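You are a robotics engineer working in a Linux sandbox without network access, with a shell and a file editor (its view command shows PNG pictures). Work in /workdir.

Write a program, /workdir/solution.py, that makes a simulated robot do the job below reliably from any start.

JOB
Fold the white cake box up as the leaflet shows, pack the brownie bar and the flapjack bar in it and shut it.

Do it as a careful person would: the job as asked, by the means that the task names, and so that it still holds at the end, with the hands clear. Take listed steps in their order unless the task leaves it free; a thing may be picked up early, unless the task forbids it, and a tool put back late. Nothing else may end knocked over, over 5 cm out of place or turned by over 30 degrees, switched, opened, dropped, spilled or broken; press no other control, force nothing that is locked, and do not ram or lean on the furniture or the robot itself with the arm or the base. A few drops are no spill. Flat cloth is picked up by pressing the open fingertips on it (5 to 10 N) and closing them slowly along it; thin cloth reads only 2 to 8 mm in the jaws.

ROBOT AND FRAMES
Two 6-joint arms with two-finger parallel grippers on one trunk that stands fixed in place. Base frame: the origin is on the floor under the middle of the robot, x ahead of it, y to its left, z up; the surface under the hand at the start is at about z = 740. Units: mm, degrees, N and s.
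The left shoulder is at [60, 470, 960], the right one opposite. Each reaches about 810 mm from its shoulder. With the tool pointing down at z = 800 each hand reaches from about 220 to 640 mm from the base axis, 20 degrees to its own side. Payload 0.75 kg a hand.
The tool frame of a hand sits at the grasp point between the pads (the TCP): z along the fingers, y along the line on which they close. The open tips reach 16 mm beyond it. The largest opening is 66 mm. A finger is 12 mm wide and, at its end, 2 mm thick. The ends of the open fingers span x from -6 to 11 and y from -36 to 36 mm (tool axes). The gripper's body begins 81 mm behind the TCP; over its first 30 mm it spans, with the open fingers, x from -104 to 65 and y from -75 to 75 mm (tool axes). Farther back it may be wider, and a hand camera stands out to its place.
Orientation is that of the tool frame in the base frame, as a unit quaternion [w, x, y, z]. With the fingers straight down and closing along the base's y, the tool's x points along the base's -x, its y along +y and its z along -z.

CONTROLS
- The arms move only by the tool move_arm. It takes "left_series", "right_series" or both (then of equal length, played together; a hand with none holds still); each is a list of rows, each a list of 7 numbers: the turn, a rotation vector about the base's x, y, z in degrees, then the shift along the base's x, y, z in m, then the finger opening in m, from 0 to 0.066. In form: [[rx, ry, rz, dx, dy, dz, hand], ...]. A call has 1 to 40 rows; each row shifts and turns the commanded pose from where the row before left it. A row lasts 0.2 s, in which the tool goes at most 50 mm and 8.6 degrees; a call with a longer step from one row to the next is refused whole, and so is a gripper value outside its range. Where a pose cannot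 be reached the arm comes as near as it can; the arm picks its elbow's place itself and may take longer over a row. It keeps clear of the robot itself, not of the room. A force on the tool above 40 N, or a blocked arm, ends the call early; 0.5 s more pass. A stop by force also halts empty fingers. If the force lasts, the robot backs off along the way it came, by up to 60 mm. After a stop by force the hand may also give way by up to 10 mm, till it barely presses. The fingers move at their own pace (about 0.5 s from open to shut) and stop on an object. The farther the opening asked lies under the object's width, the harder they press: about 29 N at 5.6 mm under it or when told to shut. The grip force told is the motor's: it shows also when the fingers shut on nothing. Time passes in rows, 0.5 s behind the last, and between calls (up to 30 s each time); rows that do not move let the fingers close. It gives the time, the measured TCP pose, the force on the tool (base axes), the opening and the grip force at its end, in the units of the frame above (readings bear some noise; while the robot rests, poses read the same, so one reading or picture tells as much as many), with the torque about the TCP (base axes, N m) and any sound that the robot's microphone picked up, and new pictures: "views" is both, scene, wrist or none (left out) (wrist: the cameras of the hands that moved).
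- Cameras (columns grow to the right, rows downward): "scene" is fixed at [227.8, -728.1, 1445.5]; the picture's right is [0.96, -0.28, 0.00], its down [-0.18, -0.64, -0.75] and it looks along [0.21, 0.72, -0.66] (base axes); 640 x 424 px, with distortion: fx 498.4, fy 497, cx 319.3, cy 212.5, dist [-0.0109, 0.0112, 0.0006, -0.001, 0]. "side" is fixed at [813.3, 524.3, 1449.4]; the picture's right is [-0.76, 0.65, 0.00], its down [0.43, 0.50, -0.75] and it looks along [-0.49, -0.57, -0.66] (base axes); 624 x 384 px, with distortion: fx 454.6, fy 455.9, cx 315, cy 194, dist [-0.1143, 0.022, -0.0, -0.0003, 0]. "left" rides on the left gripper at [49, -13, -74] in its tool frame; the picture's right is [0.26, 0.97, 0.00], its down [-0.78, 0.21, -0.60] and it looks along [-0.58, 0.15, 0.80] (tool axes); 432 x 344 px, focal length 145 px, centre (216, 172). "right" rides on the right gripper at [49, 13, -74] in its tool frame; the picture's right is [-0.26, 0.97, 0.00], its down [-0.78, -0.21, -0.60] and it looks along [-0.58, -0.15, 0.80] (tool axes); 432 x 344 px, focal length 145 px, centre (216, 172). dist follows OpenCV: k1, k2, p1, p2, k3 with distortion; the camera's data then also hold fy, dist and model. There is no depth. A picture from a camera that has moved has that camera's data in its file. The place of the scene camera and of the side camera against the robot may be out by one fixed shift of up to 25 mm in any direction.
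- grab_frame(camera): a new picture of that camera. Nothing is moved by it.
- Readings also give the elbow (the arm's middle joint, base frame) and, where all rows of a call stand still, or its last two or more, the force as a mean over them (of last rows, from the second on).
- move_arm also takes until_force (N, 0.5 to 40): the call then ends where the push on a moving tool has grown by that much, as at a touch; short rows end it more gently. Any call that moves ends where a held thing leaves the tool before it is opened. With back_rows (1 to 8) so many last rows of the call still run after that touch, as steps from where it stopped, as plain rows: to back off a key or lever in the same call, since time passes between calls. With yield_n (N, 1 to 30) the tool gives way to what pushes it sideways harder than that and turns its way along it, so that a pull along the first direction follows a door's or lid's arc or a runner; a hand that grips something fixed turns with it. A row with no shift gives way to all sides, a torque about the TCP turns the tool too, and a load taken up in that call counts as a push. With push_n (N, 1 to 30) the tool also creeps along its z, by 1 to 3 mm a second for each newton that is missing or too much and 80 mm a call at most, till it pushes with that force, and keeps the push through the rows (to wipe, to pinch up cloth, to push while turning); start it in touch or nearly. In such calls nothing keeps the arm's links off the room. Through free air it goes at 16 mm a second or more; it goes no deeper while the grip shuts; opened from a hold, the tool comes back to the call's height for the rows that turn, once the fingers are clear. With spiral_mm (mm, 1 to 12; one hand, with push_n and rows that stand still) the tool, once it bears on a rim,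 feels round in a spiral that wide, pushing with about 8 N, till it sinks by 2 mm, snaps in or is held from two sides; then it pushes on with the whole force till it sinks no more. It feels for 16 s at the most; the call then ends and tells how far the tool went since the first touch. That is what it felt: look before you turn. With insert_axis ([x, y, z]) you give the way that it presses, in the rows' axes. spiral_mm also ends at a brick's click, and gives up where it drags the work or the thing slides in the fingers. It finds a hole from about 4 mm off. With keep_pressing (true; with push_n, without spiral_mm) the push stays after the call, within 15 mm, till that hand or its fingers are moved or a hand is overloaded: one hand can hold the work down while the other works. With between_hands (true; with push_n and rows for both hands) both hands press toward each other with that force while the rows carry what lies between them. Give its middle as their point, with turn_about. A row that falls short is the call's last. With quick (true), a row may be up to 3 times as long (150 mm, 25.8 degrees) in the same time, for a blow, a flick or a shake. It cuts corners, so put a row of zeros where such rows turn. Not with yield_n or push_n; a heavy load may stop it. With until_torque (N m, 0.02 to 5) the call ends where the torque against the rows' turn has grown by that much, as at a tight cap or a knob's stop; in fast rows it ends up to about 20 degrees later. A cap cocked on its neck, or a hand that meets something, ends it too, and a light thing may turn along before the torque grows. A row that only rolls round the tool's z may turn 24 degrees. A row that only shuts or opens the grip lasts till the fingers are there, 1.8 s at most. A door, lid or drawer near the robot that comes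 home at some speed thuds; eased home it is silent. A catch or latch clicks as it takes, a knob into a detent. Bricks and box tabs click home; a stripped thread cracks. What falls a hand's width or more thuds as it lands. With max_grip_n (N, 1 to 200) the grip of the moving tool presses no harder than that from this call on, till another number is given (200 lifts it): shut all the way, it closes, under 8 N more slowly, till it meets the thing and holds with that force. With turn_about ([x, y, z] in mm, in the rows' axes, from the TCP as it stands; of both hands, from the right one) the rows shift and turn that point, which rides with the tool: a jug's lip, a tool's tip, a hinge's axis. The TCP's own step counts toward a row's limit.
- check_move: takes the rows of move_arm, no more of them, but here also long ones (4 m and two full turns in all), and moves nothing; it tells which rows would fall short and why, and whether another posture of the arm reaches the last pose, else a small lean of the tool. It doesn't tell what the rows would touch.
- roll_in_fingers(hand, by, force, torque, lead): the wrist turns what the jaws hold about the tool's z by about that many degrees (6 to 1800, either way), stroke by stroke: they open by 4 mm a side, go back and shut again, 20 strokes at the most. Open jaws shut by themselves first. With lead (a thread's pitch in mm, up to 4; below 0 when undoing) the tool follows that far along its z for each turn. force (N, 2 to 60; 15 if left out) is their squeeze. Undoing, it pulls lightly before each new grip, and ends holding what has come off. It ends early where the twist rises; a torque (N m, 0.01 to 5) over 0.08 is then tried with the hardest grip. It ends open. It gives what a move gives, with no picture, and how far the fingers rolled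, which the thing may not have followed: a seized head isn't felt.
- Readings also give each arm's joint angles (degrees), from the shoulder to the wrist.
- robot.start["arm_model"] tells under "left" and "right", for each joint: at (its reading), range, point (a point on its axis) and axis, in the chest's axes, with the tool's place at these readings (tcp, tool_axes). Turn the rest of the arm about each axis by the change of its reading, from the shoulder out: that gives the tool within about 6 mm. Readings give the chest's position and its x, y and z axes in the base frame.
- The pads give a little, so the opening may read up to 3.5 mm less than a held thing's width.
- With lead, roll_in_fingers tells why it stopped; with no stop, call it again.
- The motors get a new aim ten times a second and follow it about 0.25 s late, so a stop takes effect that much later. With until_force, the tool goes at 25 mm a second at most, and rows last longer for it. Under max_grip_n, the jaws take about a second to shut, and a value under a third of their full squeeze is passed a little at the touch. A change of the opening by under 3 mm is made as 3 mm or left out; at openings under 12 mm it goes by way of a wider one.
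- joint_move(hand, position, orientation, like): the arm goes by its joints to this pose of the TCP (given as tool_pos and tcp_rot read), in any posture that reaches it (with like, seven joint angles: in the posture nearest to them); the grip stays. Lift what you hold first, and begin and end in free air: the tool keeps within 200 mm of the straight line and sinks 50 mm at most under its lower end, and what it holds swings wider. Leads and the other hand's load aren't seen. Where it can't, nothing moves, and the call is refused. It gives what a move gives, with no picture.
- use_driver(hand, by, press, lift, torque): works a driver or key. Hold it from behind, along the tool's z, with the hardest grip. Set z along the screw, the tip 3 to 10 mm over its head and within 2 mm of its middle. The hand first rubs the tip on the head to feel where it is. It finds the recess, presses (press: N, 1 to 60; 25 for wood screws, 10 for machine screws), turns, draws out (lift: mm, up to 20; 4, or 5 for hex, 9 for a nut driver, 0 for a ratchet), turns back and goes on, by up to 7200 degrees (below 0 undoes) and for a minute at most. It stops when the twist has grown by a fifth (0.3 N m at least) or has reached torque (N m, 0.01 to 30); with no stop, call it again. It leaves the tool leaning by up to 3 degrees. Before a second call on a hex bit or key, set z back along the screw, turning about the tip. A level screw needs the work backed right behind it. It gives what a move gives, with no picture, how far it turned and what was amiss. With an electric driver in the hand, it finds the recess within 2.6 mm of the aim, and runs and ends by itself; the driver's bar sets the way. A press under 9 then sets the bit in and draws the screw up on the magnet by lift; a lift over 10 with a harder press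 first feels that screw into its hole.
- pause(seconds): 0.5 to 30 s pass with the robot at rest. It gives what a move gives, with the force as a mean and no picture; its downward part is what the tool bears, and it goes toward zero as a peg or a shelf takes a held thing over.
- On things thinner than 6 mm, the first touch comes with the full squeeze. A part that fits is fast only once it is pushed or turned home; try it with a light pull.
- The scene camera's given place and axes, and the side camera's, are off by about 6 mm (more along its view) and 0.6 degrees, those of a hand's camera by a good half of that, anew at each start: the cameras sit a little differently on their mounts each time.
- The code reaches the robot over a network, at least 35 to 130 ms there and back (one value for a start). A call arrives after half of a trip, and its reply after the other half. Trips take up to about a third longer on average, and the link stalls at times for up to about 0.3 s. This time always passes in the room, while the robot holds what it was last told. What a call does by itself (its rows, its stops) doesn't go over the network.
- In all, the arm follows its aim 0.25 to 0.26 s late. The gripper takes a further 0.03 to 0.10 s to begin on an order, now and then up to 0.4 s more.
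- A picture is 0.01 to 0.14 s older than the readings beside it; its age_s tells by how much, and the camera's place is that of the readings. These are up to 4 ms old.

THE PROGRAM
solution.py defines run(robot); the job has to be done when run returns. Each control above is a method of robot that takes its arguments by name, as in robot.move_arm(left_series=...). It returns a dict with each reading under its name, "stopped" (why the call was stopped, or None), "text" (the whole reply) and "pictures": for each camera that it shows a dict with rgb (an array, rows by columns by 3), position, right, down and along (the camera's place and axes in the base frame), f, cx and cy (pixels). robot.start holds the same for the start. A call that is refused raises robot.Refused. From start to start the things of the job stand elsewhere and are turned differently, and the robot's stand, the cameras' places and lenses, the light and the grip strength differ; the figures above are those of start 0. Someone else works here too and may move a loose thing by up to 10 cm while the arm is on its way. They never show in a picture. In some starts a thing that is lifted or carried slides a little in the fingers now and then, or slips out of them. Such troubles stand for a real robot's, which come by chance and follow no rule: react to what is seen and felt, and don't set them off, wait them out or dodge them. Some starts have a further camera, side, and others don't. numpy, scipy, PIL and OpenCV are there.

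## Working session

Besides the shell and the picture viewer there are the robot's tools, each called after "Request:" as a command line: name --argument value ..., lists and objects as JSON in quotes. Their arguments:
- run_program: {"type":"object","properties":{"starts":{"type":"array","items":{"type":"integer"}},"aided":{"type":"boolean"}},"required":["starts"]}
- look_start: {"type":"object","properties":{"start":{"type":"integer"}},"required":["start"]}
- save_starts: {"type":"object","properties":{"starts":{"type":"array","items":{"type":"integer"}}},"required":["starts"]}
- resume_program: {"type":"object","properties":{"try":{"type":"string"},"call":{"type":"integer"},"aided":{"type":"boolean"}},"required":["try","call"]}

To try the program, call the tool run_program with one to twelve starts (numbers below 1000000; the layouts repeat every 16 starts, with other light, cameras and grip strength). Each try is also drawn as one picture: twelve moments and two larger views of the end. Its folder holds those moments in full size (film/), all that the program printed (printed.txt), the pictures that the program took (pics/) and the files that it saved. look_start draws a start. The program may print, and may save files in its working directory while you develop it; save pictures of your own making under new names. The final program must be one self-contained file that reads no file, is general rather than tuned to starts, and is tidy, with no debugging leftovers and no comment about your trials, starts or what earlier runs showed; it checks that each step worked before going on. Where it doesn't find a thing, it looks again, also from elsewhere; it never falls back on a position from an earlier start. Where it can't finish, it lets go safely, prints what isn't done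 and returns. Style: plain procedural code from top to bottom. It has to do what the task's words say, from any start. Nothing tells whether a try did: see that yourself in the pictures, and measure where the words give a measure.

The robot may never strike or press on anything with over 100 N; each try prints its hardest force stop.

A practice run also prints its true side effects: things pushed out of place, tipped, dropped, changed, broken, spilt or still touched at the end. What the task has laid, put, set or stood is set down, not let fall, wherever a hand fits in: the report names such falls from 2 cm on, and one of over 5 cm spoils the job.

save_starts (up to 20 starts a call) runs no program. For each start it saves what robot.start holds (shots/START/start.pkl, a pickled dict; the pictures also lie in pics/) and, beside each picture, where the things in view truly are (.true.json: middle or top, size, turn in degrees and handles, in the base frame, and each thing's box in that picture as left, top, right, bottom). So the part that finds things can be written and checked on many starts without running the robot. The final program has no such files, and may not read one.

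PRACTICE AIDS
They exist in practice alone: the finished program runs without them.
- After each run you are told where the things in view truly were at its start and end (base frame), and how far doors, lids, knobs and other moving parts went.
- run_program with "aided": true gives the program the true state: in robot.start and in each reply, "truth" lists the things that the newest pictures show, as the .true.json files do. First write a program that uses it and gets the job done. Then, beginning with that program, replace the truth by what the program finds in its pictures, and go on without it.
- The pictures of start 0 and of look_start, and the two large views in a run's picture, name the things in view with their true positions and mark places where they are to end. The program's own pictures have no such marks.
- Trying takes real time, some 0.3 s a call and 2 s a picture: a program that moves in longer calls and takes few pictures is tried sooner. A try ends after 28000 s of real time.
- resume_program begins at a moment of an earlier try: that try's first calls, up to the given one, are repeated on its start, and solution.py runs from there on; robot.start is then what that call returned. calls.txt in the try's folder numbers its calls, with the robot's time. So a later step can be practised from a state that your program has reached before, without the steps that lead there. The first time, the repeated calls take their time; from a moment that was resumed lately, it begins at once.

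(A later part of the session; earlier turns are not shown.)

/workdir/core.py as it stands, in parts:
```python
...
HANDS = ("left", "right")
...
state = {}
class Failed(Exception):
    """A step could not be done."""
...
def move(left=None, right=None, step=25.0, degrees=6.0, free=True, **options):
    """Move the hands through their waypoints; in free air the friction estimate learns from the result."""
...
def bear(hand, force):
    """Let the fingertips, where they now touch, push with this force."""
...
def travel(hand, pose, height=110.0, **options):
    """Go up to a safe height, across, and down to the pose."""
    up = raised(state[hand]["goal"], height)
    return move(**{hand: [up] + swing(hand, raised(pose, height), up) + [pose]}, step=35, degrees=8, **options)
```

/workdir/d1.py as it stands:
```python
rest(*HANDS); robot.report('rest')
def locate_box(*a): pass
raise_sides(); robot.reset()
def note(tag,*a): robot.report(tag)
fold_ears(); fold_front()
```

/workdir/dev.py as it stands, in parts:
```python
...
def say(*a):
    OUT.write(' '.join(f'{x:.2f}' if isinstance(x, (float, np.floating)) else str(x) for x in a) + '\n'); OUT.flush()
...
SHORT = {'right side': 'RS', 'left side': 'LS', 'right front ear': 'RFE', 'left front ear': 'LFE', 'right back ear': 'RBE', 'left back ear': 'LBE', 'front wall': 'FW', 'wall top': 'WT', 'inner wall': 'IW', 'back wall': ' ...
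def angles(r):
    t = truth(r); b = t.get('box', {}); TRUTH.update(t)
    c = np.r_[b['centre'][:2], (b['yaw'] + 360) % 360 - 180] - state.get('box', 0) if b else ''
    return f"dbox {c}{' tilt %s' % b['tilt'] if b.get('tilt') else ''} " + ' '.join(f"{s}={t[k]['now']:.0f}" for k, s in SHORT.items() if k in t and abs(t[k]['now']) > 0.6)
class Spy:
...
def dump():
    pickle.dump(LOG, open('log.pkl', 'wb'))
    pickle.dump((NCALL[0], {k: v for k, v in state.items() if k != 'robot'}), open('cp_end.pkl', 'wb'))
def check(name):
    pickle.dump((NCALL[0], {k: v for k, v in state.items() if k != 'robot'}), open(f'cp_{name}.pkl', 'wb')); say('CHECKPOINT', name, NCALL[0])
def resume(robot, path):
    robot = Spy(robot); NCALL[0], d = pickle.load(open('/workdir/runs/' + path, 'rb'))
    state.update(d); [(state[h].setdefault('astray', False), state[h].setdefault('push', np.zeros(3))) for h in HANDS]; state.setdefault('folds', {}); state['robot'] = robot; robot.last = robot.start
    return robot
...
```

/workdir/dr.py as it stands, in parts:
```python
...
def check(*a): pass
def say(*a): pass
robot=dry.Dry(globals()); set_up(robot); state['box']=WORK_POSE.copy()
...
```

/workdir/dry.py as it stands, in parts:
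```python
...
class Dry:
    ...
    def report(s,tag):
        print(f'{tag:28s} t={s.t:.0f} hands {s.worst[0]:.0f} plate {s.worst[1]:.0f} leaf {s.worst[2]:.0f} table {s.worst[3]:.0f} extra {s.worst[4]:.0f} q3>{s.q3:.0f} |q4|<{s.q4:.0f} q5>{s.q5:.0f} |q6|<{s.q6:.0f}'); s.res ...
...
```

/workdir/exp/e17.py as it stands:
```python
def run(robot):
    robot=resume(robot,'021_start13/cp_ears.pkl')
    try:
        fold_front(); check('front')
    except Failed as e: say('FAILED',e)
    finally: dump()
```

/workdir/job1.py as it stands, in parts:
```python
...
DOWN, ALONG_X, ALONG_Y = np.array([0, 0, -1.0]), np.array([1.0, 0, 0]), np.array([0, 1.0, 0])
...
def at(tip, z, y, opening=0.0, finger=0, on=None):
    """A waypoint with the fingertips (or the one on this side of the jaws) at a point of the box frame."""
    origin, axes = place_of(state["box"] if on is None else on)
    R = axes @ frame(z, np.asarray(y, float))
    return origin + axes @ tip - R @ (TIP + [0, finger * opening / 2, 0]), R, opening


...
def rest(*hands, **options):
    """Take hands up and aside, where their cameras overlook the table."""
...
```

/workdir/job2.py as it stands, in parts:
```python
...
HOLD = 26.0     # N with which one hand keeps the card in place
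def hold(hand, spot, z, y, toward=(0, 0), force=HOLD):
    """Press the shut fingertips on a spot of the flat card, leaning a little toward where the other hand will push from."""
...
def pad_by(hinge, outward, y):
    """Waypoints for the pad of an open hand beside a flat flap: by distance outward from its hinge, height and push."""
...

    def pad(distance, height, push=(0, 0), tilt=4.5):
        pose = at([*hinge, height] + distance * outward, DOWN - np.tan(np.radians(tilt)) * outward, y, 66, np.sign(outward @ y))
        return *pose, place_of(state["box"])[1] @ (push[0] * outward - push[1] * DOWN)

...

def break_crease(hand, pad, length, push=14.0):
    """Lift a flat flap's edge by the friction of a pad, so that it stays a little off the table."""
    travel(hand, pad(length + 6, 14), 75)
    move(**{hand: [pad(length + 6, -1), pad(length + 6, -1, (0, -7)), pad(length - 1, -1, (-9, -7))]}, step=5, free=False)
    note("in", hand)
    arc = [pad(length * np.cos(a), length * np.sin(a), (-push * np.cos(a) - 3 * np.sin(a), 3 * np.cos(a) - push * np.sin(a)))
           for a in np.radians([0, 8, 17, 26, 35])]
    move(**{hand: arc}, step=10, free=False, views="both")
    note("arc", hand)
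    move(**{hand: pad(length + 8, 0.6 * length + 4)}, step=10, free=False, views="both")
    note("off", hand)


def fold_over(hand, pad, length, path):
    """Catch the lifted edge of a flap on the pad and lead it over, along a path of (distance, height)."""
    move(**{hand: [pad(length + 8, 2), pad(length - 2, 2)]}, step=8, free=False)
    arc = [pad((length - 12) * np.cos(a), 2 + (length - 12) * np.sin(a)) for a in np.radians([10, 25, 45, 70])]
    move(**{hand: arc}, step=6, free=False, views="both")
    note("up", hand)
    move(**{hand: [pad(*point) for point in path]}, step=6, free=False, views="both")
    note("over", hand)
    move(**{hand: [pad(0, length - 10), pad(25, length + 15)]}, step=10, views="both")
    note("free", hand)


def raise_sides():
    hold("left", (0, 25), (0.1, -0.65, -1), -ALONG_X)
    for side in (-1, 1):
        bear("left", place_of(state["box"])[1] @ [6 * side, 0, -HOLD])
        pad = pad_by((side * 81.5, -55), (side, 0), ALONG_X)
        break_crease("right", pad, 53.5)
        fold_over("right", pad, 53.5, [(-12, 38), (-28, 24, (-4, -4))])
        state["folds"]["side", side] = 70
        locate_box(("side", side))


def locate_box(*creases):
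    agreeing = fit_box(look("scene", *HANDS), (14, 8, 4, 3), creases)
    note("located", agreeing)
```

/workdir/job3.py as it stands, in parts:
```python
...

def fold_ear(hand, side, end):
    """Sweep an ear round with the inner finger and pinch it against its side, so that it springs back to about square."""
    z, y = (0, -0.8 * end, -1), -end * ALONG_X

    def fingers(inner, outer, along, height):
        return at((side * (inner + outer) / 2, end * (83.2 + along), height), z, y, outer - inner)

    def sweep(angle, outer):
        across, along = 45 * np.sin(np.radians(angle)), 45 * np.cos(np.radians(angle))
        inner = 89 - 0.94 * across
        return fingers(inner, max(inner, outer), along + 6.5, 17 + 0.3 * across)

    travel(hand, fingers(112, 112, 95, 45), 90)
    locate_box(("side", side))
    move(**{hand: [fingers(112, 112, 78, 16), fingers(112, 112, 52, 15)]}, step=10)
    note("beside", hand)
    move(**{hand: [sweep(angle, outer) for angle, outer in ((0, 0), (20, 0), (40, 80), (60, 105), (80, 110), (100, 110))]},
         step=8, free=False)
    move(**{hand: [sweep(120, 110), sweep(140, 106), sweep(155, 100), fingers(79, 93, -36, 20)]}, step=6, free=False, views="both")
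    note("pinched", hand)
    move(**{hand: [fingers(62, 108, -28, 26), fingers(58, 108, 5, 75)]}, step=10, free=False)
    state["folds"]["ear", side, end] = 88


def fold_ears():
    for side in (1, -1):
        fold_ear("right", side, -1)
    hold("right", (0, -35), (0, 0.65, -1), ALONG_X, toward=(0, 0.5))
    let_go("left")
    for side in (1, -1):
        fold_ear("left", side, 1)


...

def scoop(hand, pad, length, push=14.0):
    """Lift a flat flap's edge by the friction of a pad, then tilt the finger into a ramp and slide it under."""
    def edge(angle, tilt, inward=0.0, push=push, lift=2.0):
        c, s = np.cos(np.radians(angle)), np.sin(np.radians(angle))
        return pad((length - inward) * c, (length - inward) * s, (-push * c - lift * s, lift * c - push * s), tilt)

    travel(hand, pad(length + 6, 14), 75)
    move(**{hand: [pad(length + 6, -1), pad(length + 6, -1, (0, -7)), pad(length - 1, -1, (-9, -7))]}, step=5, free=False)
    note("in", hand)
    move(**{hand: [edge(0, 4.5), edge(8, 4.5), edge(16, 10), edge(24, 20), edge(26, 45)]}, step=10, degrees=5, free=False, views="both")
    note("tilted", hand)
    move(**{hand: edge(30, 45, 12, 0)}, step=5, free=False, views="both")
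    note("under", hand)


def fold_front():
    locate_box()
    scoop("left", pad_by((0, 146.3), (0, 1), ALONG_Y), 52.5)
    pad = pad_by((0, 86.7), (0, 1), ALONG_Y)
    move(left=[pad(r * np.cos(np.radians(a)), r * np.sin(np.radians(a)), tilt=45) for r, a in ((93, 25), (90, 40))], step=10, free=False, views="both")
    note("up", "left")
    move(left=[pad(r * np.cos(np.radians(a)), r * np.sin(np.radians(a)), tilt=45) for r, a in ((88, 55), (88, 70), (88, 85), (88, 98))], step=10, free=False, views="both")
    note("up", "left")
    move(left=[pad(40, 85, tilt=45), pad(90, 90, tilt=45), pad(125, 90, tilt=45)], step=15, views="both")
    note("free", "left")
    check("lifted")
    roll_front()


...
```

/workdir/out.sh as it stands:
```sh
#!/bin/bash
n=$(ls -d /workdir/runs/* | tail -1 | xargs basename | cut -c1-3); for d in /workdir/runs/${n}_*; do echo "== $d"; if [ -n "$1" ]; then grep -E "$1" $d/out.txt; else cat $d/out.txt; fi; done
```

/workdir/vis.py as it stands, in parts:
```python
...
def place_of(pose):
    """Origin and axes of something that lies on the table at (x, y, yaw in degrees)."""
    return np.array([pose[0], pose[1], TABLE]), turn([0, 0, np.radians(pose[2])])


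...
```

Request:
resume_program --try "021_start13" --call 154 --aided true

```text
start 13: the program ran to its end; ended at 383 s after 23 calls; force stops 0; side effects: cake box is still touched; picture: runs/025_start13/film.png
truly, at the start (base frame, mm): white cake box middle [364.0, -102.0, 742.0], turned 156.0 degrees; brownie bar middle [355.0, 180.0, 749.0], turned 138.0 degrees; white cake box inside top [363.0, -104.0, 743.0], turned 156.0 degrees; flapjack bar middle [493.0, 163.0, 749.0], turned 89.0 degrees; white cake box back wall middle [318.0, -206.0, 742.0], turned to -0.0 degrees (shut 90.0, open 0.0); white cake box right side middle [264.0, -59.0, 742.0], turned to 0.0 degrees (shut 90.0, open 0.0); white cake box right back ear middle [220.0, -162.0, 742.0], turned to 0.0 degrees (shut 90.0, open 0.0); white cake box left side middle [463.0, -146.0, 742.0], turned to -0.0 degrees (shut 90.0, open 0.0); white cake box front wall middle [409.0, 2.0, 742.0], turned to -0.0 degrees (shut 90.0, open 0.0); white cake box left back ear middle [418.0, -249.0, 742.0], turned to 0.0 degrees (shut 90.0, open 0.0); white cake box right front ear middle [310.0, 44.0, 742.0], turned to -0.0 degrees (shut 90.0, open 0.0); white cake box wall top middle [421.0, 29.0, 742.0], turned to 0.0 degrees (shut 90.0, open 0.0); white cake box lid middle [275.0, -305.0, 741.0], turned to 0.0 degrees (shut 90.0, open 0.0); white cake box left front ear middle [508.0, -42.0, 742.0], turned to 0.0 degrees (shut 90.0, open 0.0); white cake box right lid wing middle [184.0, -269.0, 742.0], turned to 0.0 degrees (shut 90.0, open 0.0); white cake box inner wall middle [433.0, 56.0, 742.0], turned to 0.0 degrees (shut 90.0, open 0.0)
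truly, at the end (base frame, mm): white cake box middle [387.0, -41.0, 741.0], turned 176.0 degrees; brownie bar middle [475.0, 296.0, 749.0], turned 83.0 degrees; white cake box inside top [386.0, -43.0, 743.0], turned 176.0 degrees; flapjack bar middle [328.0, 290.0, 749.0], turned 90.0 degrees; white cake box front wall middle [395.0, 72.0, 742.0], turned to 0.2 degrees (shut 90.0, open 0.0); white cake box left front ear middle [460.0, 38.0, 779.0], turned to 87.1 degrees (shut 90.0, open 0.0); white cake box right front ear middle [327.0, 48.0, 778.0], turned to 87.3 degrees (shut 90.0, open 0.0); white cake box back wall middle [378.0, -154.0, 741.0], turned to 0.0 degrees (shut 90.0, open 0.0); white cake box wall top middle [397.0, 101.0, 742.0], turned to -0.2 degrees (shut 90.0, open 0.0); white cake box right back ear middle [314.0, -120.0, 778.0], turned to 89.7 degrees (shut 90.0, open 0.0); white cake box left back ear middle [448.0, -130.0, 779.0], turned to 88.3 degrees (shut 90.0, open 0.0); white cake box inner wall middle [400.0, 131.0, 742.0], turned to -0.0 degrees (shut 90.0, open 0.0); white cake box right side middle [294.0, -34.0, 766.0], turned to 64.7 degrees (shut 90.0, open 0.0); white cake box left side middle [480.0, -48.0, 765.0], turned to 62.6 degrees (shut 90.0, open 0.0); white cake box lid middle [370.0, -262.0, 741.0], turned to -0.0 degrees (shut 90.0, open 0.0); white cake box left lid wing middle [467.0, -273.0, 742.0], turned to 0.1 degrees (shut 90.0, open 0.0)
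truly, parts that move: white cake box back wall turns from 90 (shut) to 0 (open) degrees: -0 at the start, -0 to -0 on the way, 0 at the end; white cake box right side turns from 90 (shut) to 0 (open) degrees: 0 at the start, 0 to 64.7 on the way, 64.7 at the end; white cake box right back ear turns from 90 (shut) to 0 (open) degrees: 0 at the start, 0 to 89.8 on the way, 89.7 at the end; white cake box left side turns from 90 (shut) to 0 (open) degrees: -0 at the start, -0 to 62.6 on the way, 62.6 at the end; white cake box front wall turns from 90 (shut) to 0 (open) degrees: -0 at the start, -0 to 0.2 on the way, 0.2 at the end; white cake box left back ear turns from 90 (shut) to 0 (open) degrees: 0 at the start, 0 to 88.4 on the way, 88.3 at the end; white cake box right front ear turns from 90 (shut) to 0 (open) degrees: -0 at the start, -0 to 87.4 on the way, 87.3 at the end; white cake box wall top turns from 90 (shut) to 0 (open) degrees: 0 at the start, -0.2 to 0 on the way, -0.2 at the end
```

```bash
cd /workdir && ./out.sh | sed 's/RBE=[0-9]* LBE=[0-9]*//'
```

```text
== /workdir/runs/025_start13
#157 located [177  33   3] [388.3 -42.7  -4.2] RS=66 LS=66 RFE=88 LFE=88  | true dbox [-1.3  1.7  0.2] RS=65 LS=63 RFE=87 LFE=87 RBE=90 LBE=88
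#159 in L tip=[ -1.1 164.6   1.9] miss=[-1.1 -0.3  0.3] F=[-9. 15.  9.] w=66 
#160 tilted L tip=[ -9.4 159.6  47.3] miss=[ -9.4 -10.6   1. ] F=[ 1. -2.  3.] w=66 dbox [-1.3  1.7  0.2] RS=65 LS=63 RFE=87 LFE=87 
#161 under L tip=[ -1.5 156.3  44.6] miss=[-1.5 -1.8  1. ] F=[-8.  5.  5.] w=66 dbox [-1.3  1.7  0.2] RS=65 LS=63 RFE=87 LFE=87 
#162 up L tip=[ -5.1 132.4  79. ] miss=[-5.1  0.1 -2.2] F=[-1.  1. -9.] w=66 dbox [-1.3  1.7  0.2] RS=65 LS=63 RFE=87 LFE=87 
#163 up L tip=[ -1.9  51.5 109.5] miss=[-1.9  0.3 -1. ] F=[-10.   9.   1.] w=66 dbox [-1.3  1.7  0.2] RS=65 LS=63 RFE=87 LFE=87 
#164 free L tip=[ -4.5 188.8 110.9] miss=[-4.5  0.5 -2.4] F=[11. -6. -7.] w=66 dbox [-1.3  1.7  0.2] RS=65 LS=63 RFE=87 LFE=87 
CHECKPOINT lifted 164
#165 beside L tip=[ -0.  180.1  38.4] miss=[-0.   0.  -1.5] F=[-8.  5.  5.] w=0 
#166 half L tip=[ -0.4 153.4  55.2] miss=[-0.4  0.8 -1.5] F=[-1.  2. -8.] w=0 dbox [-1.3  1.7  0.2] RS=65 LS=63 RFE=87 LFE=87 
#167 upright L tip=[  0.  109.1  71.4] miss=[0.  0.5 1.4] F=[-9.  7.  5.] w=45 dbox [-1.3  1.7  0.2] RS=65 LS=63 RFE=87 LFE=87 
#168 roll L tip=[-0.6 86.6 68.1] miss=[-0.6  0.1  1.1] F=[-9.  8.  4.] w=50 dbox [-1.3  1.7  0.2] RS=65 LS=63 RFE=87 LFE=87 
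#169 roll L tip=[-0.3 70.4 60.4] miss=[-0.3 -0.3  1.1] F=[-11.   9.   4.] w=53 dbox [-1.3  1.7  0.2] RS=65 LS=63 RFE=87 LFE=87 
#170 roll L tip=[-2.6 66.1 46.3] miss=[-2.6  0.   1.3] F=[-11.   9.   3.] w=47 dbox [-1.3  1.7  0.2] RS=65 LS=63 RFE=87 LFE=87 
#171 roll L tip=[-1.5 66.8 34.5] miss=[-1.5 -0.2  2.5] F=[-12.  11.   1.] w=40 dbox [-1.3  1.7  0.2] RS=65 LS=63 RFE=87 LFE=87 
#172 roll L tip=[-1.3 72.7 24.4] miss=[-1.3  0.2  1.4] F=[-12.  14.   2.] w=27 dbox [-1.3  1.7  0.2] RS=65 LS=63 RFE=87 LFE=87 
#173 roll L tip=[-0.7 78.6 22.5] miss=[-0.7  0.6  2.5] F=[-13.  15.   2.] w=16 dbox [-1.3  1.7  0.2] RS=65 LS=63 RFE=87 LFE=87 
#175 pinch L tip=[-0.9 78.2 22.4] miss=[-0.9  0.2  2.4] F=[-9. 13.  2.] w=4 dbox [-1.3  1.7  0.2] RS=65 LS=63 RFE=87 LFE=87 
#177 open L tip=[-0.8 78.1 22.5] miss=[-0.8  0.1  2.5] F=[-4.  3. -1.] w=30 dbox [-1.3  1.7  0.2] RS=65 LS=63 RFE=87 LFE=87 
CHECKPOINT front 177
```

```bash
cd /workdir && python3 - <<'E'
s=open('job2.py').read()
s=s.replace("tilt=4.5):","tilt=5.0, opening=52):").replace("* outward, y, 66, np.sign","* outward, y, opening, np.sign")
a=s.index('def break_crease'); b=s.index('def fold_over')
s=s[:a]+'''def break_crease(hand, pad, length, angle, follow, push=14.0):
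    """Lift a flat flap's edge by the friction of a pad that turns with it, so that it stays a little off the table."""
    def edge(a):
        c, s = np.cos(np.radians(a)), np.sin(np.radians(a))
        return pad(length * c + 1.5 * s, length * s + 1.5 * (1 - c), (-push * c - 2.5 * s, 2.5 * c - push * s), 5 - min(a, follow))

    travel(hand, pad(length + 6, 14), 75)
    move(**{hand: [pad(length + 6, -1), pad(length + 6, -1, (0, -7)), pad(length - 1, -1, (-9, -7))]}, step=5, free=False)
    note("in", hand)
    move(**{hand: [edge(a) for a in np.linspace(0, follow, 4)]}, step=10, free=False, views="both")
    note("arc", hand)
    move(**{hand: [edge(a) for a in np.linspace(follow, angle, 3)[1:]]}, step=10, free=False, views="both")
    note("arc", hand)
    move(**{hand: pad(length + 8, length * np.sin(np.radians(angle)) + 4)}, step=10, free=False, views="both")
    note("off", hand)


'''+s[b:]
s=s.replace('break_crease("right", pad, 53.5)','break_crease("right", pad, 53.5, 40, 28)')
open('job2.py','w').write(s)
s=open('job3.py').read()
a=s.index('def scoop'); b=s.index('    move(left=[pad(r * np.cos')
s=s[:a]+'''def fold_front():
    locate_box()
    break_crease("left", pad_by((0, 146.3), (0, 1), ALONG_Y), 52.5, 52, 28)
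    need('IW', 6)
    pad = pad_by((0, 86.7), (0, 1), ALONG_Y)
    move(left=[pad(125, 25, tilt=45), pad(122, 2, tilt=45)], step=10, free=False)
    move(left=[pad(104, 1, tilt=45), pad(100, 12, tilt=45)], step=6, free=False, views="both")
    note("under", "left")
'''+s[b:]
s=s.replace('''    check("lifted")''','''    need('FW', 20); check("lifted")''')
open('job3.py','w').write(s)
open('dev.py','a').write('''def need(s, least):
    k = [k for k in SHORT if SHORT[k] == s][0]
    if TRUTH[k]['now'] < least: raise Failed(f'{s} only {TRUTH[k]["now"]}')
''')
s=open('dev.py').read()
s=s.replace('''' '.join(f"{s}={t[k]['now']:.0f}" for k, s in SHORT.items() if k in t and abs(t[k]['now']) > 0.6)''','''changed(t)''')
s+='''SHOWN = {}
def changed(t):
    out = [(s, t[k]['now']) for k, s in SHORT.items() if k in t and abs(t[k]['now'] - SHOWN.get(s, 0)) > 0.9]; SHOWN.update(out)
    return ' '.join(f'{s}={a:.0f}' for s, a in out)
'''
open('dev.py','w').write(s)
open('dr.py','w').write(open('dr.py').read()) if 0 else None
E
sed -i 's/^def say(\*a): pass/def say(*a): pass\ndef need(*a): pass/' dr.py; python3 dr.py core.py vis.py job1.py job2.py job3.py d1.py | cut -c1-12,28-120 | tail -17 | head -7; ./mk.sh core.py vis.py job1.py job2.py job3.py dev.py exp/e17.py
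```

```text
in            t=123 hands 101 plate 36 leaf 100 table 44 extra 999 q3>92 |q4|<79 q5>23 |q6|<79
arc           t=126 hands 70 plate 127 leaf 109 table 79 extra 999 q3>64 |q4|<13 q5>45 |q6|<56
arc           t=127 hands 60 plate 127 leaf 113 table 82 extra 999 q3>60 |q4|<13 q5>81 |q6|<56
off           t=129 hands 76 plate 131 leaf 120 table 101 extra 999 q3>68 |q4|<10 q5>51 |q6|<55
under         t=134 hands 165 plate 134 leaf 86 table 37 extra 999 q3>98 |q4|<83 q5>35 |q6|<45
up            t=136 hands 149 plate 135 leaf 97 table 55 extra 999 q3>109 |q4|<80 q5>38 |q6|<38
up            t=139 hands 69 plate 141 leaf 123 table 98 extra 999 q3>95 |q4|<72 q5>36 |q6|<24
```

Request:
resume_program --try "021_start13" --call 154 --aided true

```text
start 13: the program ran to its end; ended at 358 s after 8 calls; force stops 0; side effects: cake box is still touched; picture: runs/026_start13/film.png
truly, at the start (base frame, mm): white cake box middle [364.0, -102.0, 742.0], turned 156.0 degrees; brownie bar middle [355.0, 180.0, 749.0], turned 138.0 degrees; white cake box inside top [363.0, -104.0, 743.0], turned 156.0 degrees; flapjack bar middle [493.0, 163.0, 749.0], turned 89.0 degrees; white cake box back wall middle [318.0, -206.0, 742.0], turned to -0.0 degrees (shut 90.0, open 0.0); white cake box right side middle [264.0, -59.0, 742.0], turned to 0.0 degrees (shut 90.0, open 0.0); white cake box right back ear middle [220.0, -162.0, 742.0], turned to 0.0 degrees (shut 90.0, open 0.0); white cake box left side middle [463.0, -146.0, 742.0], turned to -0.0 degrees (shut 90.0, open 0.0); white cake box front wall middle [409.0, 2.0, 742.0], turned to -0.0 degrees (shut 90.0, open 0.0); white cake box left back ear middle [418.0, -249.0, 742.0], turned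 to 0.0 degrees (shut 90.0, open 0.0); white cake box right front ear middle [310.0, 44.0, 742.0], turned to -0.0 degrees (shut 90.0, open 0.0); white cake box wall top middle [421.0, 29.0, 742.0], turned to 0.0 degrees (shut 90.0, open 0.0); white cake box lid middle [275.0, -305.0, 741.0], turned to 0.0 degrees (shut 90.0, open 0.0); white cake box left front ear middle [508.0, -42.0, 742.0], turned to 0.0 degrees (shut 90.0, open 0.0); white cake box right lid wing middle [184.0, -269.0, 742.0], turned to 0.0 degrees (shut 90.0, open 0.0); white cake box inner wall middle [433.0, 56.0, 742.0], turned to 0.0 degrees (shut 90.0, open 0.0)
truly, at the end (base frame, mm): white cake box middle [387.0, -41.0, 741.0], turned 176.0 degrees; brownie bar middle [475.0, 296.0, 749.0], turned 83.0 degrees; white cake box inside top [387.0, -43.0, 743.0], turned 176.0 degrees; flapjack bar middle [328.0, 290.0, 749.0], turned 90.0 degrees; white cake box inner wall middle [400.0, 130.0, 747.0], turned to 1.7 degrees (shut 90.0, open 0.0); white cake box back wall middle [379.0, -154.0, 741.0], turned to 0.0 degrees (shut 90.0, open 0.0); white cake box wall top middle [397.0, 101.0, 742.0], turned to 8.5 degrees (shut 90.0, open 0.0); white cake box right back ear middle [315.0, -120.0, 778.0], turned to 89.8 degrees (shut 90.0, open 0.0); white cake box left back ear middle [448.0, -130.0, 779.0], turned to 88.4 degrees (shut 90.0, open 0.0); white cake box front wall middle [395.0, 72.0, 742.0], turned to 0.2 degrees (shut 90.0, open 0.0); white cake box right side middle [294.0, -35.0, 766.0], turned to 64.7 degrees (shut 90.0, open 0.0); white cake box left side middle [480.0, -48.0, 765.0], turned to 62.6 degrees (shut 90.0, open 0.0); white cake box left front ear middle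 [461.0, 38.0, 779.0], turned to 87.1 degrees (shut 90.0, open 0.0); white cake box right front ear middle [327.0, 48.0, 778.0], turned to 87.3 degrees (shut 90.0, open 0.0); white cake box lid middle [371.0, -262.0, 741.0], turned to -0.0 degrees (shut 90.0, open 0.0); white cake box left lid wing middle [468.0, -273.0, 742.0], turned to 0.1 degrees (shut 90.0, open 0.0)
truly, parts that move: white cake box back wall turns from 90 (shut) to 0 (open) degrees: -0 at the start, -0 to -0 on the way, 0 at the end; white cake box right side turns from 90 (shut) to 0 (open) degrees: 0 at the start, 0 to 64.7 on the way, 64.7 at the end; white cake box right back ear turns from 90 (shut) to 0 (open) degrees: 0 at the start, 0 to 89.8 on the way, 89.8 at the end; white cake box left side turns from 90 (shut) to 0 (open) degrees: -0 at the start, -0 to 62.6 on the way, 62.6 at the end; white cake box front wall turns from 90 (shut) to 0 (open) degrees: -0 at the start, -0 to 2.5 on the way, 0.2 at the end; white cake box left back ear turns from 90 (shut) to 0 (open) degrees: 0 at the start, 0 to 88.4 on the way, 88.4 at the end; white cake box right front ear turns from 90 (shut) to 0 (open) degrees: -0 at the start, -0 to 87.4 on the way, 87.3 at the end; white cake box wall top turns from 90 (shut) to 0 (open) degrees: 0 at the start, 0 to 28.2 on the way, 8.5 at the end
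```

```bash
cd /workdir && ./out.sh
```

```text
== /workdir/runs/026_start13
#157 located [177  33   3] [388.3 -42.7  -4.2] RS=66 LS=66 RFE=88 LFE=88 RBE=88 LBE=88 | true dbox [-1.3  1.7  0.2] RS=65 LS=63 RFE=87 LFE=87 RBE=90 LBE=88
#159 in L tip=[ -0.1 171.9   1.6] miss=[-0.1  0.   0.3] F=[-8. 16.  9.] w=51 
#160 arc L tip=[  0.9 167.5  17.2] miss=[ 0.9 -1.9  2.6] F=[-12.  26.   5.] w=52 dbox [-1.3  1.7  0.2] FW=2 WT=12 IW=12
#161 arc L tip=[  0.3 158.3  28.7] miss=[ 0.3  2.4 -3.1] F=[-8. 23.  6.] w=52 dbox [-1.3  1.7  0.2] FW=-0 WT=28 IW=16
#162 off L tip=[  1.2 180.3  47.3] miss=[ 1.2 -0.6 -0.3] F=[ 11. -10.  -5.] w=50 dbox [-1.3  1.7  0.2] WT=8 IW=2
FAILED IW only 1.7
```

```bash
cd /workdir && python3 - <<'E'
s=open('job3.py').read()
s=s.replace('''    need('IW', 6)
''','''    raise_front()


def raise_front():
''')
open('job3.py','w').write(s)
E
cat > exp/e17.py <<'E'
def run(robot):
    robot=resume(robot,'026_start13/cp_end.pkl')
    try:
        raise_front(); check('front')
    except Failed as e: say('FAILED',e)
    finally: dump()
E
./mk.sh core.py vis.py job1.py job2.py job3.py dev.py exp/e17.py
```

```text
(no output)
```

Request:
resume_program --try "026_start13" --call 162 --aided true

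```text
start 13: the program ran to its end; ended at 388 s after 18 calls; force stops 0; side effects: cake box is still touched; cake box front is still touched; cake box inner is still touched; picture: runs/027_start13/film.png
truly, at the start (base frame, mm): white cake box middle [364.0, -102.0, 742.0], turned 156.0 degrees; brownie bar middle [355.0, 180.0, 749.0], turned 138.0 degrees; white cake box inside top [363.0, -104.0, 743.0], turned 156.0 degrees; flapjack bar middle [493.0, 163.0, 749.0], turned 89.0 degrees; white cake box back wall middle [318.0, -206.0, 742.0], turned to -0.0 degrees (shut 90.0, open 0.0); white cake box right side middle [264.0, -59.0, 742.0], turned to 0.0 degrees (shut 90.0, open 0.0); white cake box right back ear middle [220.0, -162.0, 742.0], turned to 0.0 degrees (shut 90.0, open 0.0); white cake box left side middle [463.0, -146.0, 742.0], turned to -0.0 degrees (shut 90.0, open 0.0); white cake box front wall middle [409.0, 2.0, 742.0], turned to -0.0 degrees (shut 90.0, open 0.0); white cake box left back ear middle [418.0, -249.0, 742.0], turned to 0.0 degrees (shut 90.0, open 0.0); white cake box right front ear middle [310.0, 44.0, 742.0], turned to -0.0 degrees (shut 90.0, open 0.0); white cake box wall top middle [421.0, 29.0, 742.0], turned to 0.0 degrees (shut 90.0, open 0.0); white cake box lid middle [275.0, -305.0, 741.0], turned to 0.0 degrees (shut 90.0, open 0.0); white cake box left front ear middle [508.0, -42.0, 742.0], turned to 0.0 degrees (shut 90.0, open 0.0); white cake box right lid wing middle [184.0, -269.0, 742.0], turned to 0.0 degrees (shut 90.0, open 0.0); white cake box inner wall middle [433.0, 56.0, 742.0], turned to 0.0 degrees (shut 90.0, open 0.0)
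truly, at the end (base frame, mm): white cake box middle [387.0, -42.0, 741.0], turned 176.0 degrees; brownie bar middle [475.0, 296.0, 749.0], turned 83.0 degrees; white cake box inside top [386.0, -43.0, 743.0], turned 176.0 degrees; flapjack bar middle [328.0, 290.0, 749.0], turned 90.0 degrees; white cake box wall top middle [393.0, 38.0, 793.0], turned to 115.2 degrees (shut 90.0, open 0.0); white cake box inner wall middle [391.0, 13.0, 777.0], turned to 3.6 degrees (shut 90.0, open 0.0); white cake box front wall middle [393.0, 43.0, 768.0], turned to 94.0 degrees (shut 90.0, open 0.0); white cake box back wall middle [378.0, -155.0, 741.0], turned to 0.0 degrees (shut 90.0, open 0.0); white cake box right back ear middle [310.0, -119.0, 780.0], turned to 89.7 degrees (shut 90.0, open 0.0); white cake box left back ear middle [451.0, -131.0, 780.0], turned to 88.3 degrees (shut 90.0, open 0.0); white cake box left front ear middle [479.0, 7.0, 768.0], turned to 163.4 degrees (shut 90.0, open 0.0); white cake box right front ear middle [303.0, 20.0, 768.0], turned to 163.4 degrees (shut 90.0, open 0.0); white cake box left side middle [482.0, -49.0, 764.0], turned to 58.0 degrees (shut 90.0, open 0.0); white cake box right side middle [291.0, -34.0, 764.0], turned to 58.1 degrees (shut 90.0, open 0.0); white cake box lid middle [370.0, -262.0, 741.0], turned to -0.0 degrees (shut 90.0, open 0.0); white cake box left lid wing middle [467.0, -273.0, 742.0], turned to 0.1 degrees (shut 90.0, open 0.0)
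truly, parts that move: white cake box back wall turns from 90 (shut) to 0 (open) degrees: -0 at the start, -0 to -0 on the way, 0 at the end; white cake box right side turns from 90 (shut) to 0 (open) degrees: 0 at the start, 0 to 64.7 on the way, 58.1 at the end; white cake box right back ear turns from 90 (shut) to 0 (open) degrees: 0 at the start, 0 to 89.8 on the way, 89.7 at the end; white cake box left side turns from 90 (shut) to 0 (open) degrees: -0 at the start, -0 to 62.6 on the way, 58 at the end; white cake box front wall turns from 90 (shut) to 0 (open) degrees: -0 at the start, -0 to 109.5 on the way, 94 at the end; white cake box left back ear turns from 90 (shut) to 0 (open) degrees: 0 at the start, 0 to 88.4 on the way, 88.3 at the end; white cake box right front ear turns from 90 (shut) to 0 (open) degrees: -0 at the start, -0 to 171 on the way, 163.4 at the end; white cake box wall top turns from 90 (shut) to 0 (open) degrees: 0 at the start, 0 to 135.6 on the way, 115.2 at the end
```

```bash
cd /workdir && ./out.sh
```

```text
== /workdir/runs/027_start13
#164 under L tip=[ -4.3 167.4  29. ] miss=[-4.3 -0.9 -1.4] F=[-2.  1. -9.] w=50 dbox [-1.3  1.7  0.2] RS=65 LS=63 RFE=87 LFE=87 RBE=90 LBE=88 FW=3 WT=11 IW=4
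#165 up L tip=[ -3.1 139.8  72.8] miss=[-3.1  2.6 -3.4] F=[ 1.  4. -9.] w=51 dbox [-1.3  1.7  0.2] FW=26 WT=21 IW=10
#166 up L tip=[ -0.1  56.5 105.3] miss=[-0.1  0.4 -0.2] F=[-10.  10.   3.] w=50 dbox [-1.3  1.7  0.2] RFE=93 LFE=94 FW=89 WT=18 IW=8
#167 free L tip=[ -2.7 193.6 106.2] miss=[-2.7  0.3 -2.2] F=[10. -6. -8.] w=53 dbox [-1.3  1.7  0.2] RFE=87 LFE=87 FW=42 WT=11 IW=4
CHECKPOINT lifted 167
#168 beside L tip=[ -0.7 180.5  39.6] miss=[-0.7  0.4 -0.4] F=[-9.  5.  4.] w=0 
#169 half L tip=[ -1.  152.8  56.2] miss=[-1.   0.2 -0.5] F=[-0.  1. -7.] w=0 dbox [-1.3  1.7  0.2] 
#170 upright L tip=[  1.2 108.9  70.3] miss=[1.2 0.2 0.4] F=[-8.  7.  4.] w=45 dbox [-1.3  1.7  0.2] FW=80 WT=12
#171 roll L tip=[ 1.  87.5 67.4] miss=[1.  1.  0.4] F=[-9.  9.  5.] w=51 dbox [-1.3  1.7  0.2] RFE=100 LFE=101 FW=94 WT=15 IW=6
#172 roll L tip=[ 1.1 70.5 61.1] miss=[ 1.1 -0.2  1.8] F=[-10.  10.   6.] w=51 dbox [-1.3  0.7  0.2] RS=64 RFE=124 LFE=121 FW=102 WT=25 IW=11
#173 roll L tip=[ 1.2 61.7 53.7] miss=[ 1.2 -4.4  8.7] F=[-9.  9.  6.] w=47 dbox [-1.3  0.7  0.2] RS=63 LS=61 RFE=138 LFE=137 FW=106 WT=41 IW=14
#174 roll L tip=[ 1.2 57.5 47. ] miss=[ 1.2 -9.5 15. ] F=[-9.  7. 10.] w=40 dbox [-1.3  0.7  0.2] RFE=153 LFE=153 FW=109 WT=57
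#175 roll L tip=[ 1.2 63.5 36.1] miss=[ 1.2 -9.  13.1] F=[-8.  7.  8.] w=28 dbox [-1.3  0.7  0.2] RS=60 LS=59 RFE=170 LFE=170 WT=99 IW=10
#176 roll L tip=[ 1.1 67.6 37.4] miss=[  1.1 -10.4  17.4] F=[ 0. -1. 12.] w=18 dbox [-1.3  0.7  0.2] RS=58 LS=58 RFE=171 LFE=171 FW=107 WT=122 IW=4
#178 pinch L tip=[ 1.4 69.4 37.2] miss=[ 1.4 -8.6 17.2] F=[ 0. -0. 15.] w=16 dbox [-1.3  0.7  0.2] FW=105 WT=136 IW=-8
#180 open L tip=[ 1.5 70.  37.5] miss=[ 1.5 -8.  17.5] F=[ 1. -2.  1.] w=31 dbox [-1.3  0.7  0.2] RFE=163 LFE=163 FW=94 WT=115 IW=4
CHECKPOINT front 180
```

```bash
cd /workdir && python3 - <<'E'
s=open('job2.py').read()
a=s.index('def fold_over'); b=s.index('def locate_box')
s=s[:a]+'''def fold_over(hand, pad, length, angle):
    """Catch the lifted edge of a flap on the pad and lead it over to an angle."""
    def over(a, push):
        c, s = np.cos(np.radians(a)), np.sin(np.radians(a))
        return pad((length - 13) * c + 1.5 * s, 1.5 + (length - 13) * s - 1.5 * c, (-push * s, push * c), opening=66)

    move(**{hand: [pad(length + 8, 2, opening=66), pad(length - 2, 2, opening=66)]}, step=8, free=False)
    move(**{hand: [over(a, 0) for a in (10, 25, 45, 70)]}, step=6, free=False, views="both")
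    note("up", hand)
    move(**{hand: [over(105, 2), over(135, 5), over(150, 10), over(angle, 12)]}, step=5, free=False, views="both")
    note("over", hand)
    move(**{hand: [over(140, 0), over(100, 0), pad(25, length + 15, opening=66)]}, step=10, views="both")
    note("free", hand)


def raise_sides():
    hold("left", (0, 25), (0.1, -0.65, -1), -ALONG_X)
    for side in (-1, 1):
        bear("left", place_of(state["box"])[1] @ [6 * side, 0, -HOLD])
        pad = pad_by((side * 81.5, -55), (side, 0), ALONG_X)
        break_crease("right", pad, 53.5, 40, 22)
        fold_over("right", pad, 53.5, 163)
        state["folds"].update({("side", side): 85, ("ear", side, 1): -36, ("ear", side, -1): -36})
        locate_box(("side", side), ("ear", side, 1), ("ear", side, -1))


'''+s[b:]
open('job2.py','w').write(s)
s=open('job3.py').read()
a=s.index('def fold_ear('); b=s.index('def fold_ears')
s=s[:a]+'''def fold_ear(hand, side, end, angle):
    """Sweep an ear round with the inner finger, well past square because it springs back."""
    wall = np.radians(state["folds"]["side", side])

    def fingers(inner, outer, along, height):
        z = (-0.012 * max(0, inner - 105) * (side < 0), -0.8 * end, -1)
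        return at((side * (inner + outer) / 2, end * (83.2 + along), height), z, -end * ALONG_X, outer - inner)

    def sweep(a, outer=0):
        across, along = 45 * np.sin(np.radians(a)), 45 * np.cos(np.radians(a))
        inner = 81.5 + 20 * np.cos(wall) - across * np.sin(wall) + 1.5 * np.sign(along)
        return fingers(inner, max(inner, outer), along + 6.5, 16 + max(0, across) * np.cos(wall))

    start = 96 + 60 * np.sin(np.radians(-min(0, state["folds"]["ear", side, end])))
    travel(hand, fingers(start, start, 95, 45), 90)
    locate_box(("side", side))
    move(**{hand: [fingers(start, start, 72, 16), fingers(start, start, 44, 15)]}, step=10)
    note("beside", hand)
    move(**{hand: [sweep(-20), sweep(0), sweep(20), sweep(40, 70), sweep(60, 95), sweep(80, 100), sweep(100, 100)]},
         step=8, free=False, views="both")
    note("square", hand)
    move(**{hand: [sweep(a, 98 - max(0, a - 140) / 3) for a in np.linspace(120, angle, 4)]}, step=6, free=False, views="both")
    note("pinched", hand)
    move(**{hand: [fingers(52, 100, -24, 24), fingers(48, 100, 10, 72)]}, step=10, free=False)
    state["folds"]["ear", side, end] = 0.57 * (angle - 14)


'''+s[b:]
s=s.replace('fold_ear("right", side, -1)','fold_ear("right", side, -1, 170)').replace('fold_ear("left", side, 1)','fold_ear("left", side, 1, 148)')
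open('job3.py','w').write(s)
E
cat > d1.py <<'E'
rest(*HANDS); robot.report('rest')
def locate_box(*a): pass
def note(tag,*a):
    if tag in('off','free','pinched'): robot.report(tag)
raise_sides(); fold_ears()
E
python3 dr.py core.py vis.py job1.py job2.py job3.py d1.py | cut -c1-12,28-120
cat > exp/e18.py <<'E'
def run(robot):
    robot=resume(robot,'013_start13/cp_cal.pkl')
    try:
        raise_sides(); check('sides'); fold_ears(); check('ears'); fold_front(); check('front')
    except Failed as e: say('FAILED',e)
    finally: dump()
E
./mk.sh core.py vis.py job1.py job2.py job3.py dev.py exp/e18.py
```

```text
rest          t=3 hands 159 plate 190 leaf 275 table 308 extra 999 q3>71 |q4|<8 q5>70 |q6|<53
off           t=23 hands 21 plate -4 leaf 122 table 36 extra 999 q3>85 |q4|<44 q5>25 |q6|<157
free          t=34 hands 15 plate 5 leaf 110 table 84 extra 999 q3>88 |q4|<7 q5>41 |q6|<157
off           t=46 hands 20 plate 63 leaf 2 table 62 extra 999 q3>29 |q4|<14 q5>49 |q6|<150
free          t=57 hands 12 plate 135 leaf 5 table 79 extra 999 q3>33 |q4|<4 q5>63 |q6|<134
pinched       t=69 hands 70 plate 183 leaf 10 table 36 extra 999 q3>51 |q4|<62 q5>40 |q6|<131
pinched       t=83 hands 83 plate 20 leaf 48 table 30 extra 999 q3>88 |q4|<99 q5>26 |q6|<81
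pinched       t=104 hands 53 plate 43 leaf 10 table 36 extra 999 q3>72 |q4|<90 q5>25 |q6|<111
pinched       t=118 hands 98 plate 20 leaf 53 table 30 extra 999 q3>75 |q4|<98 q5>23 |q6|<94
```

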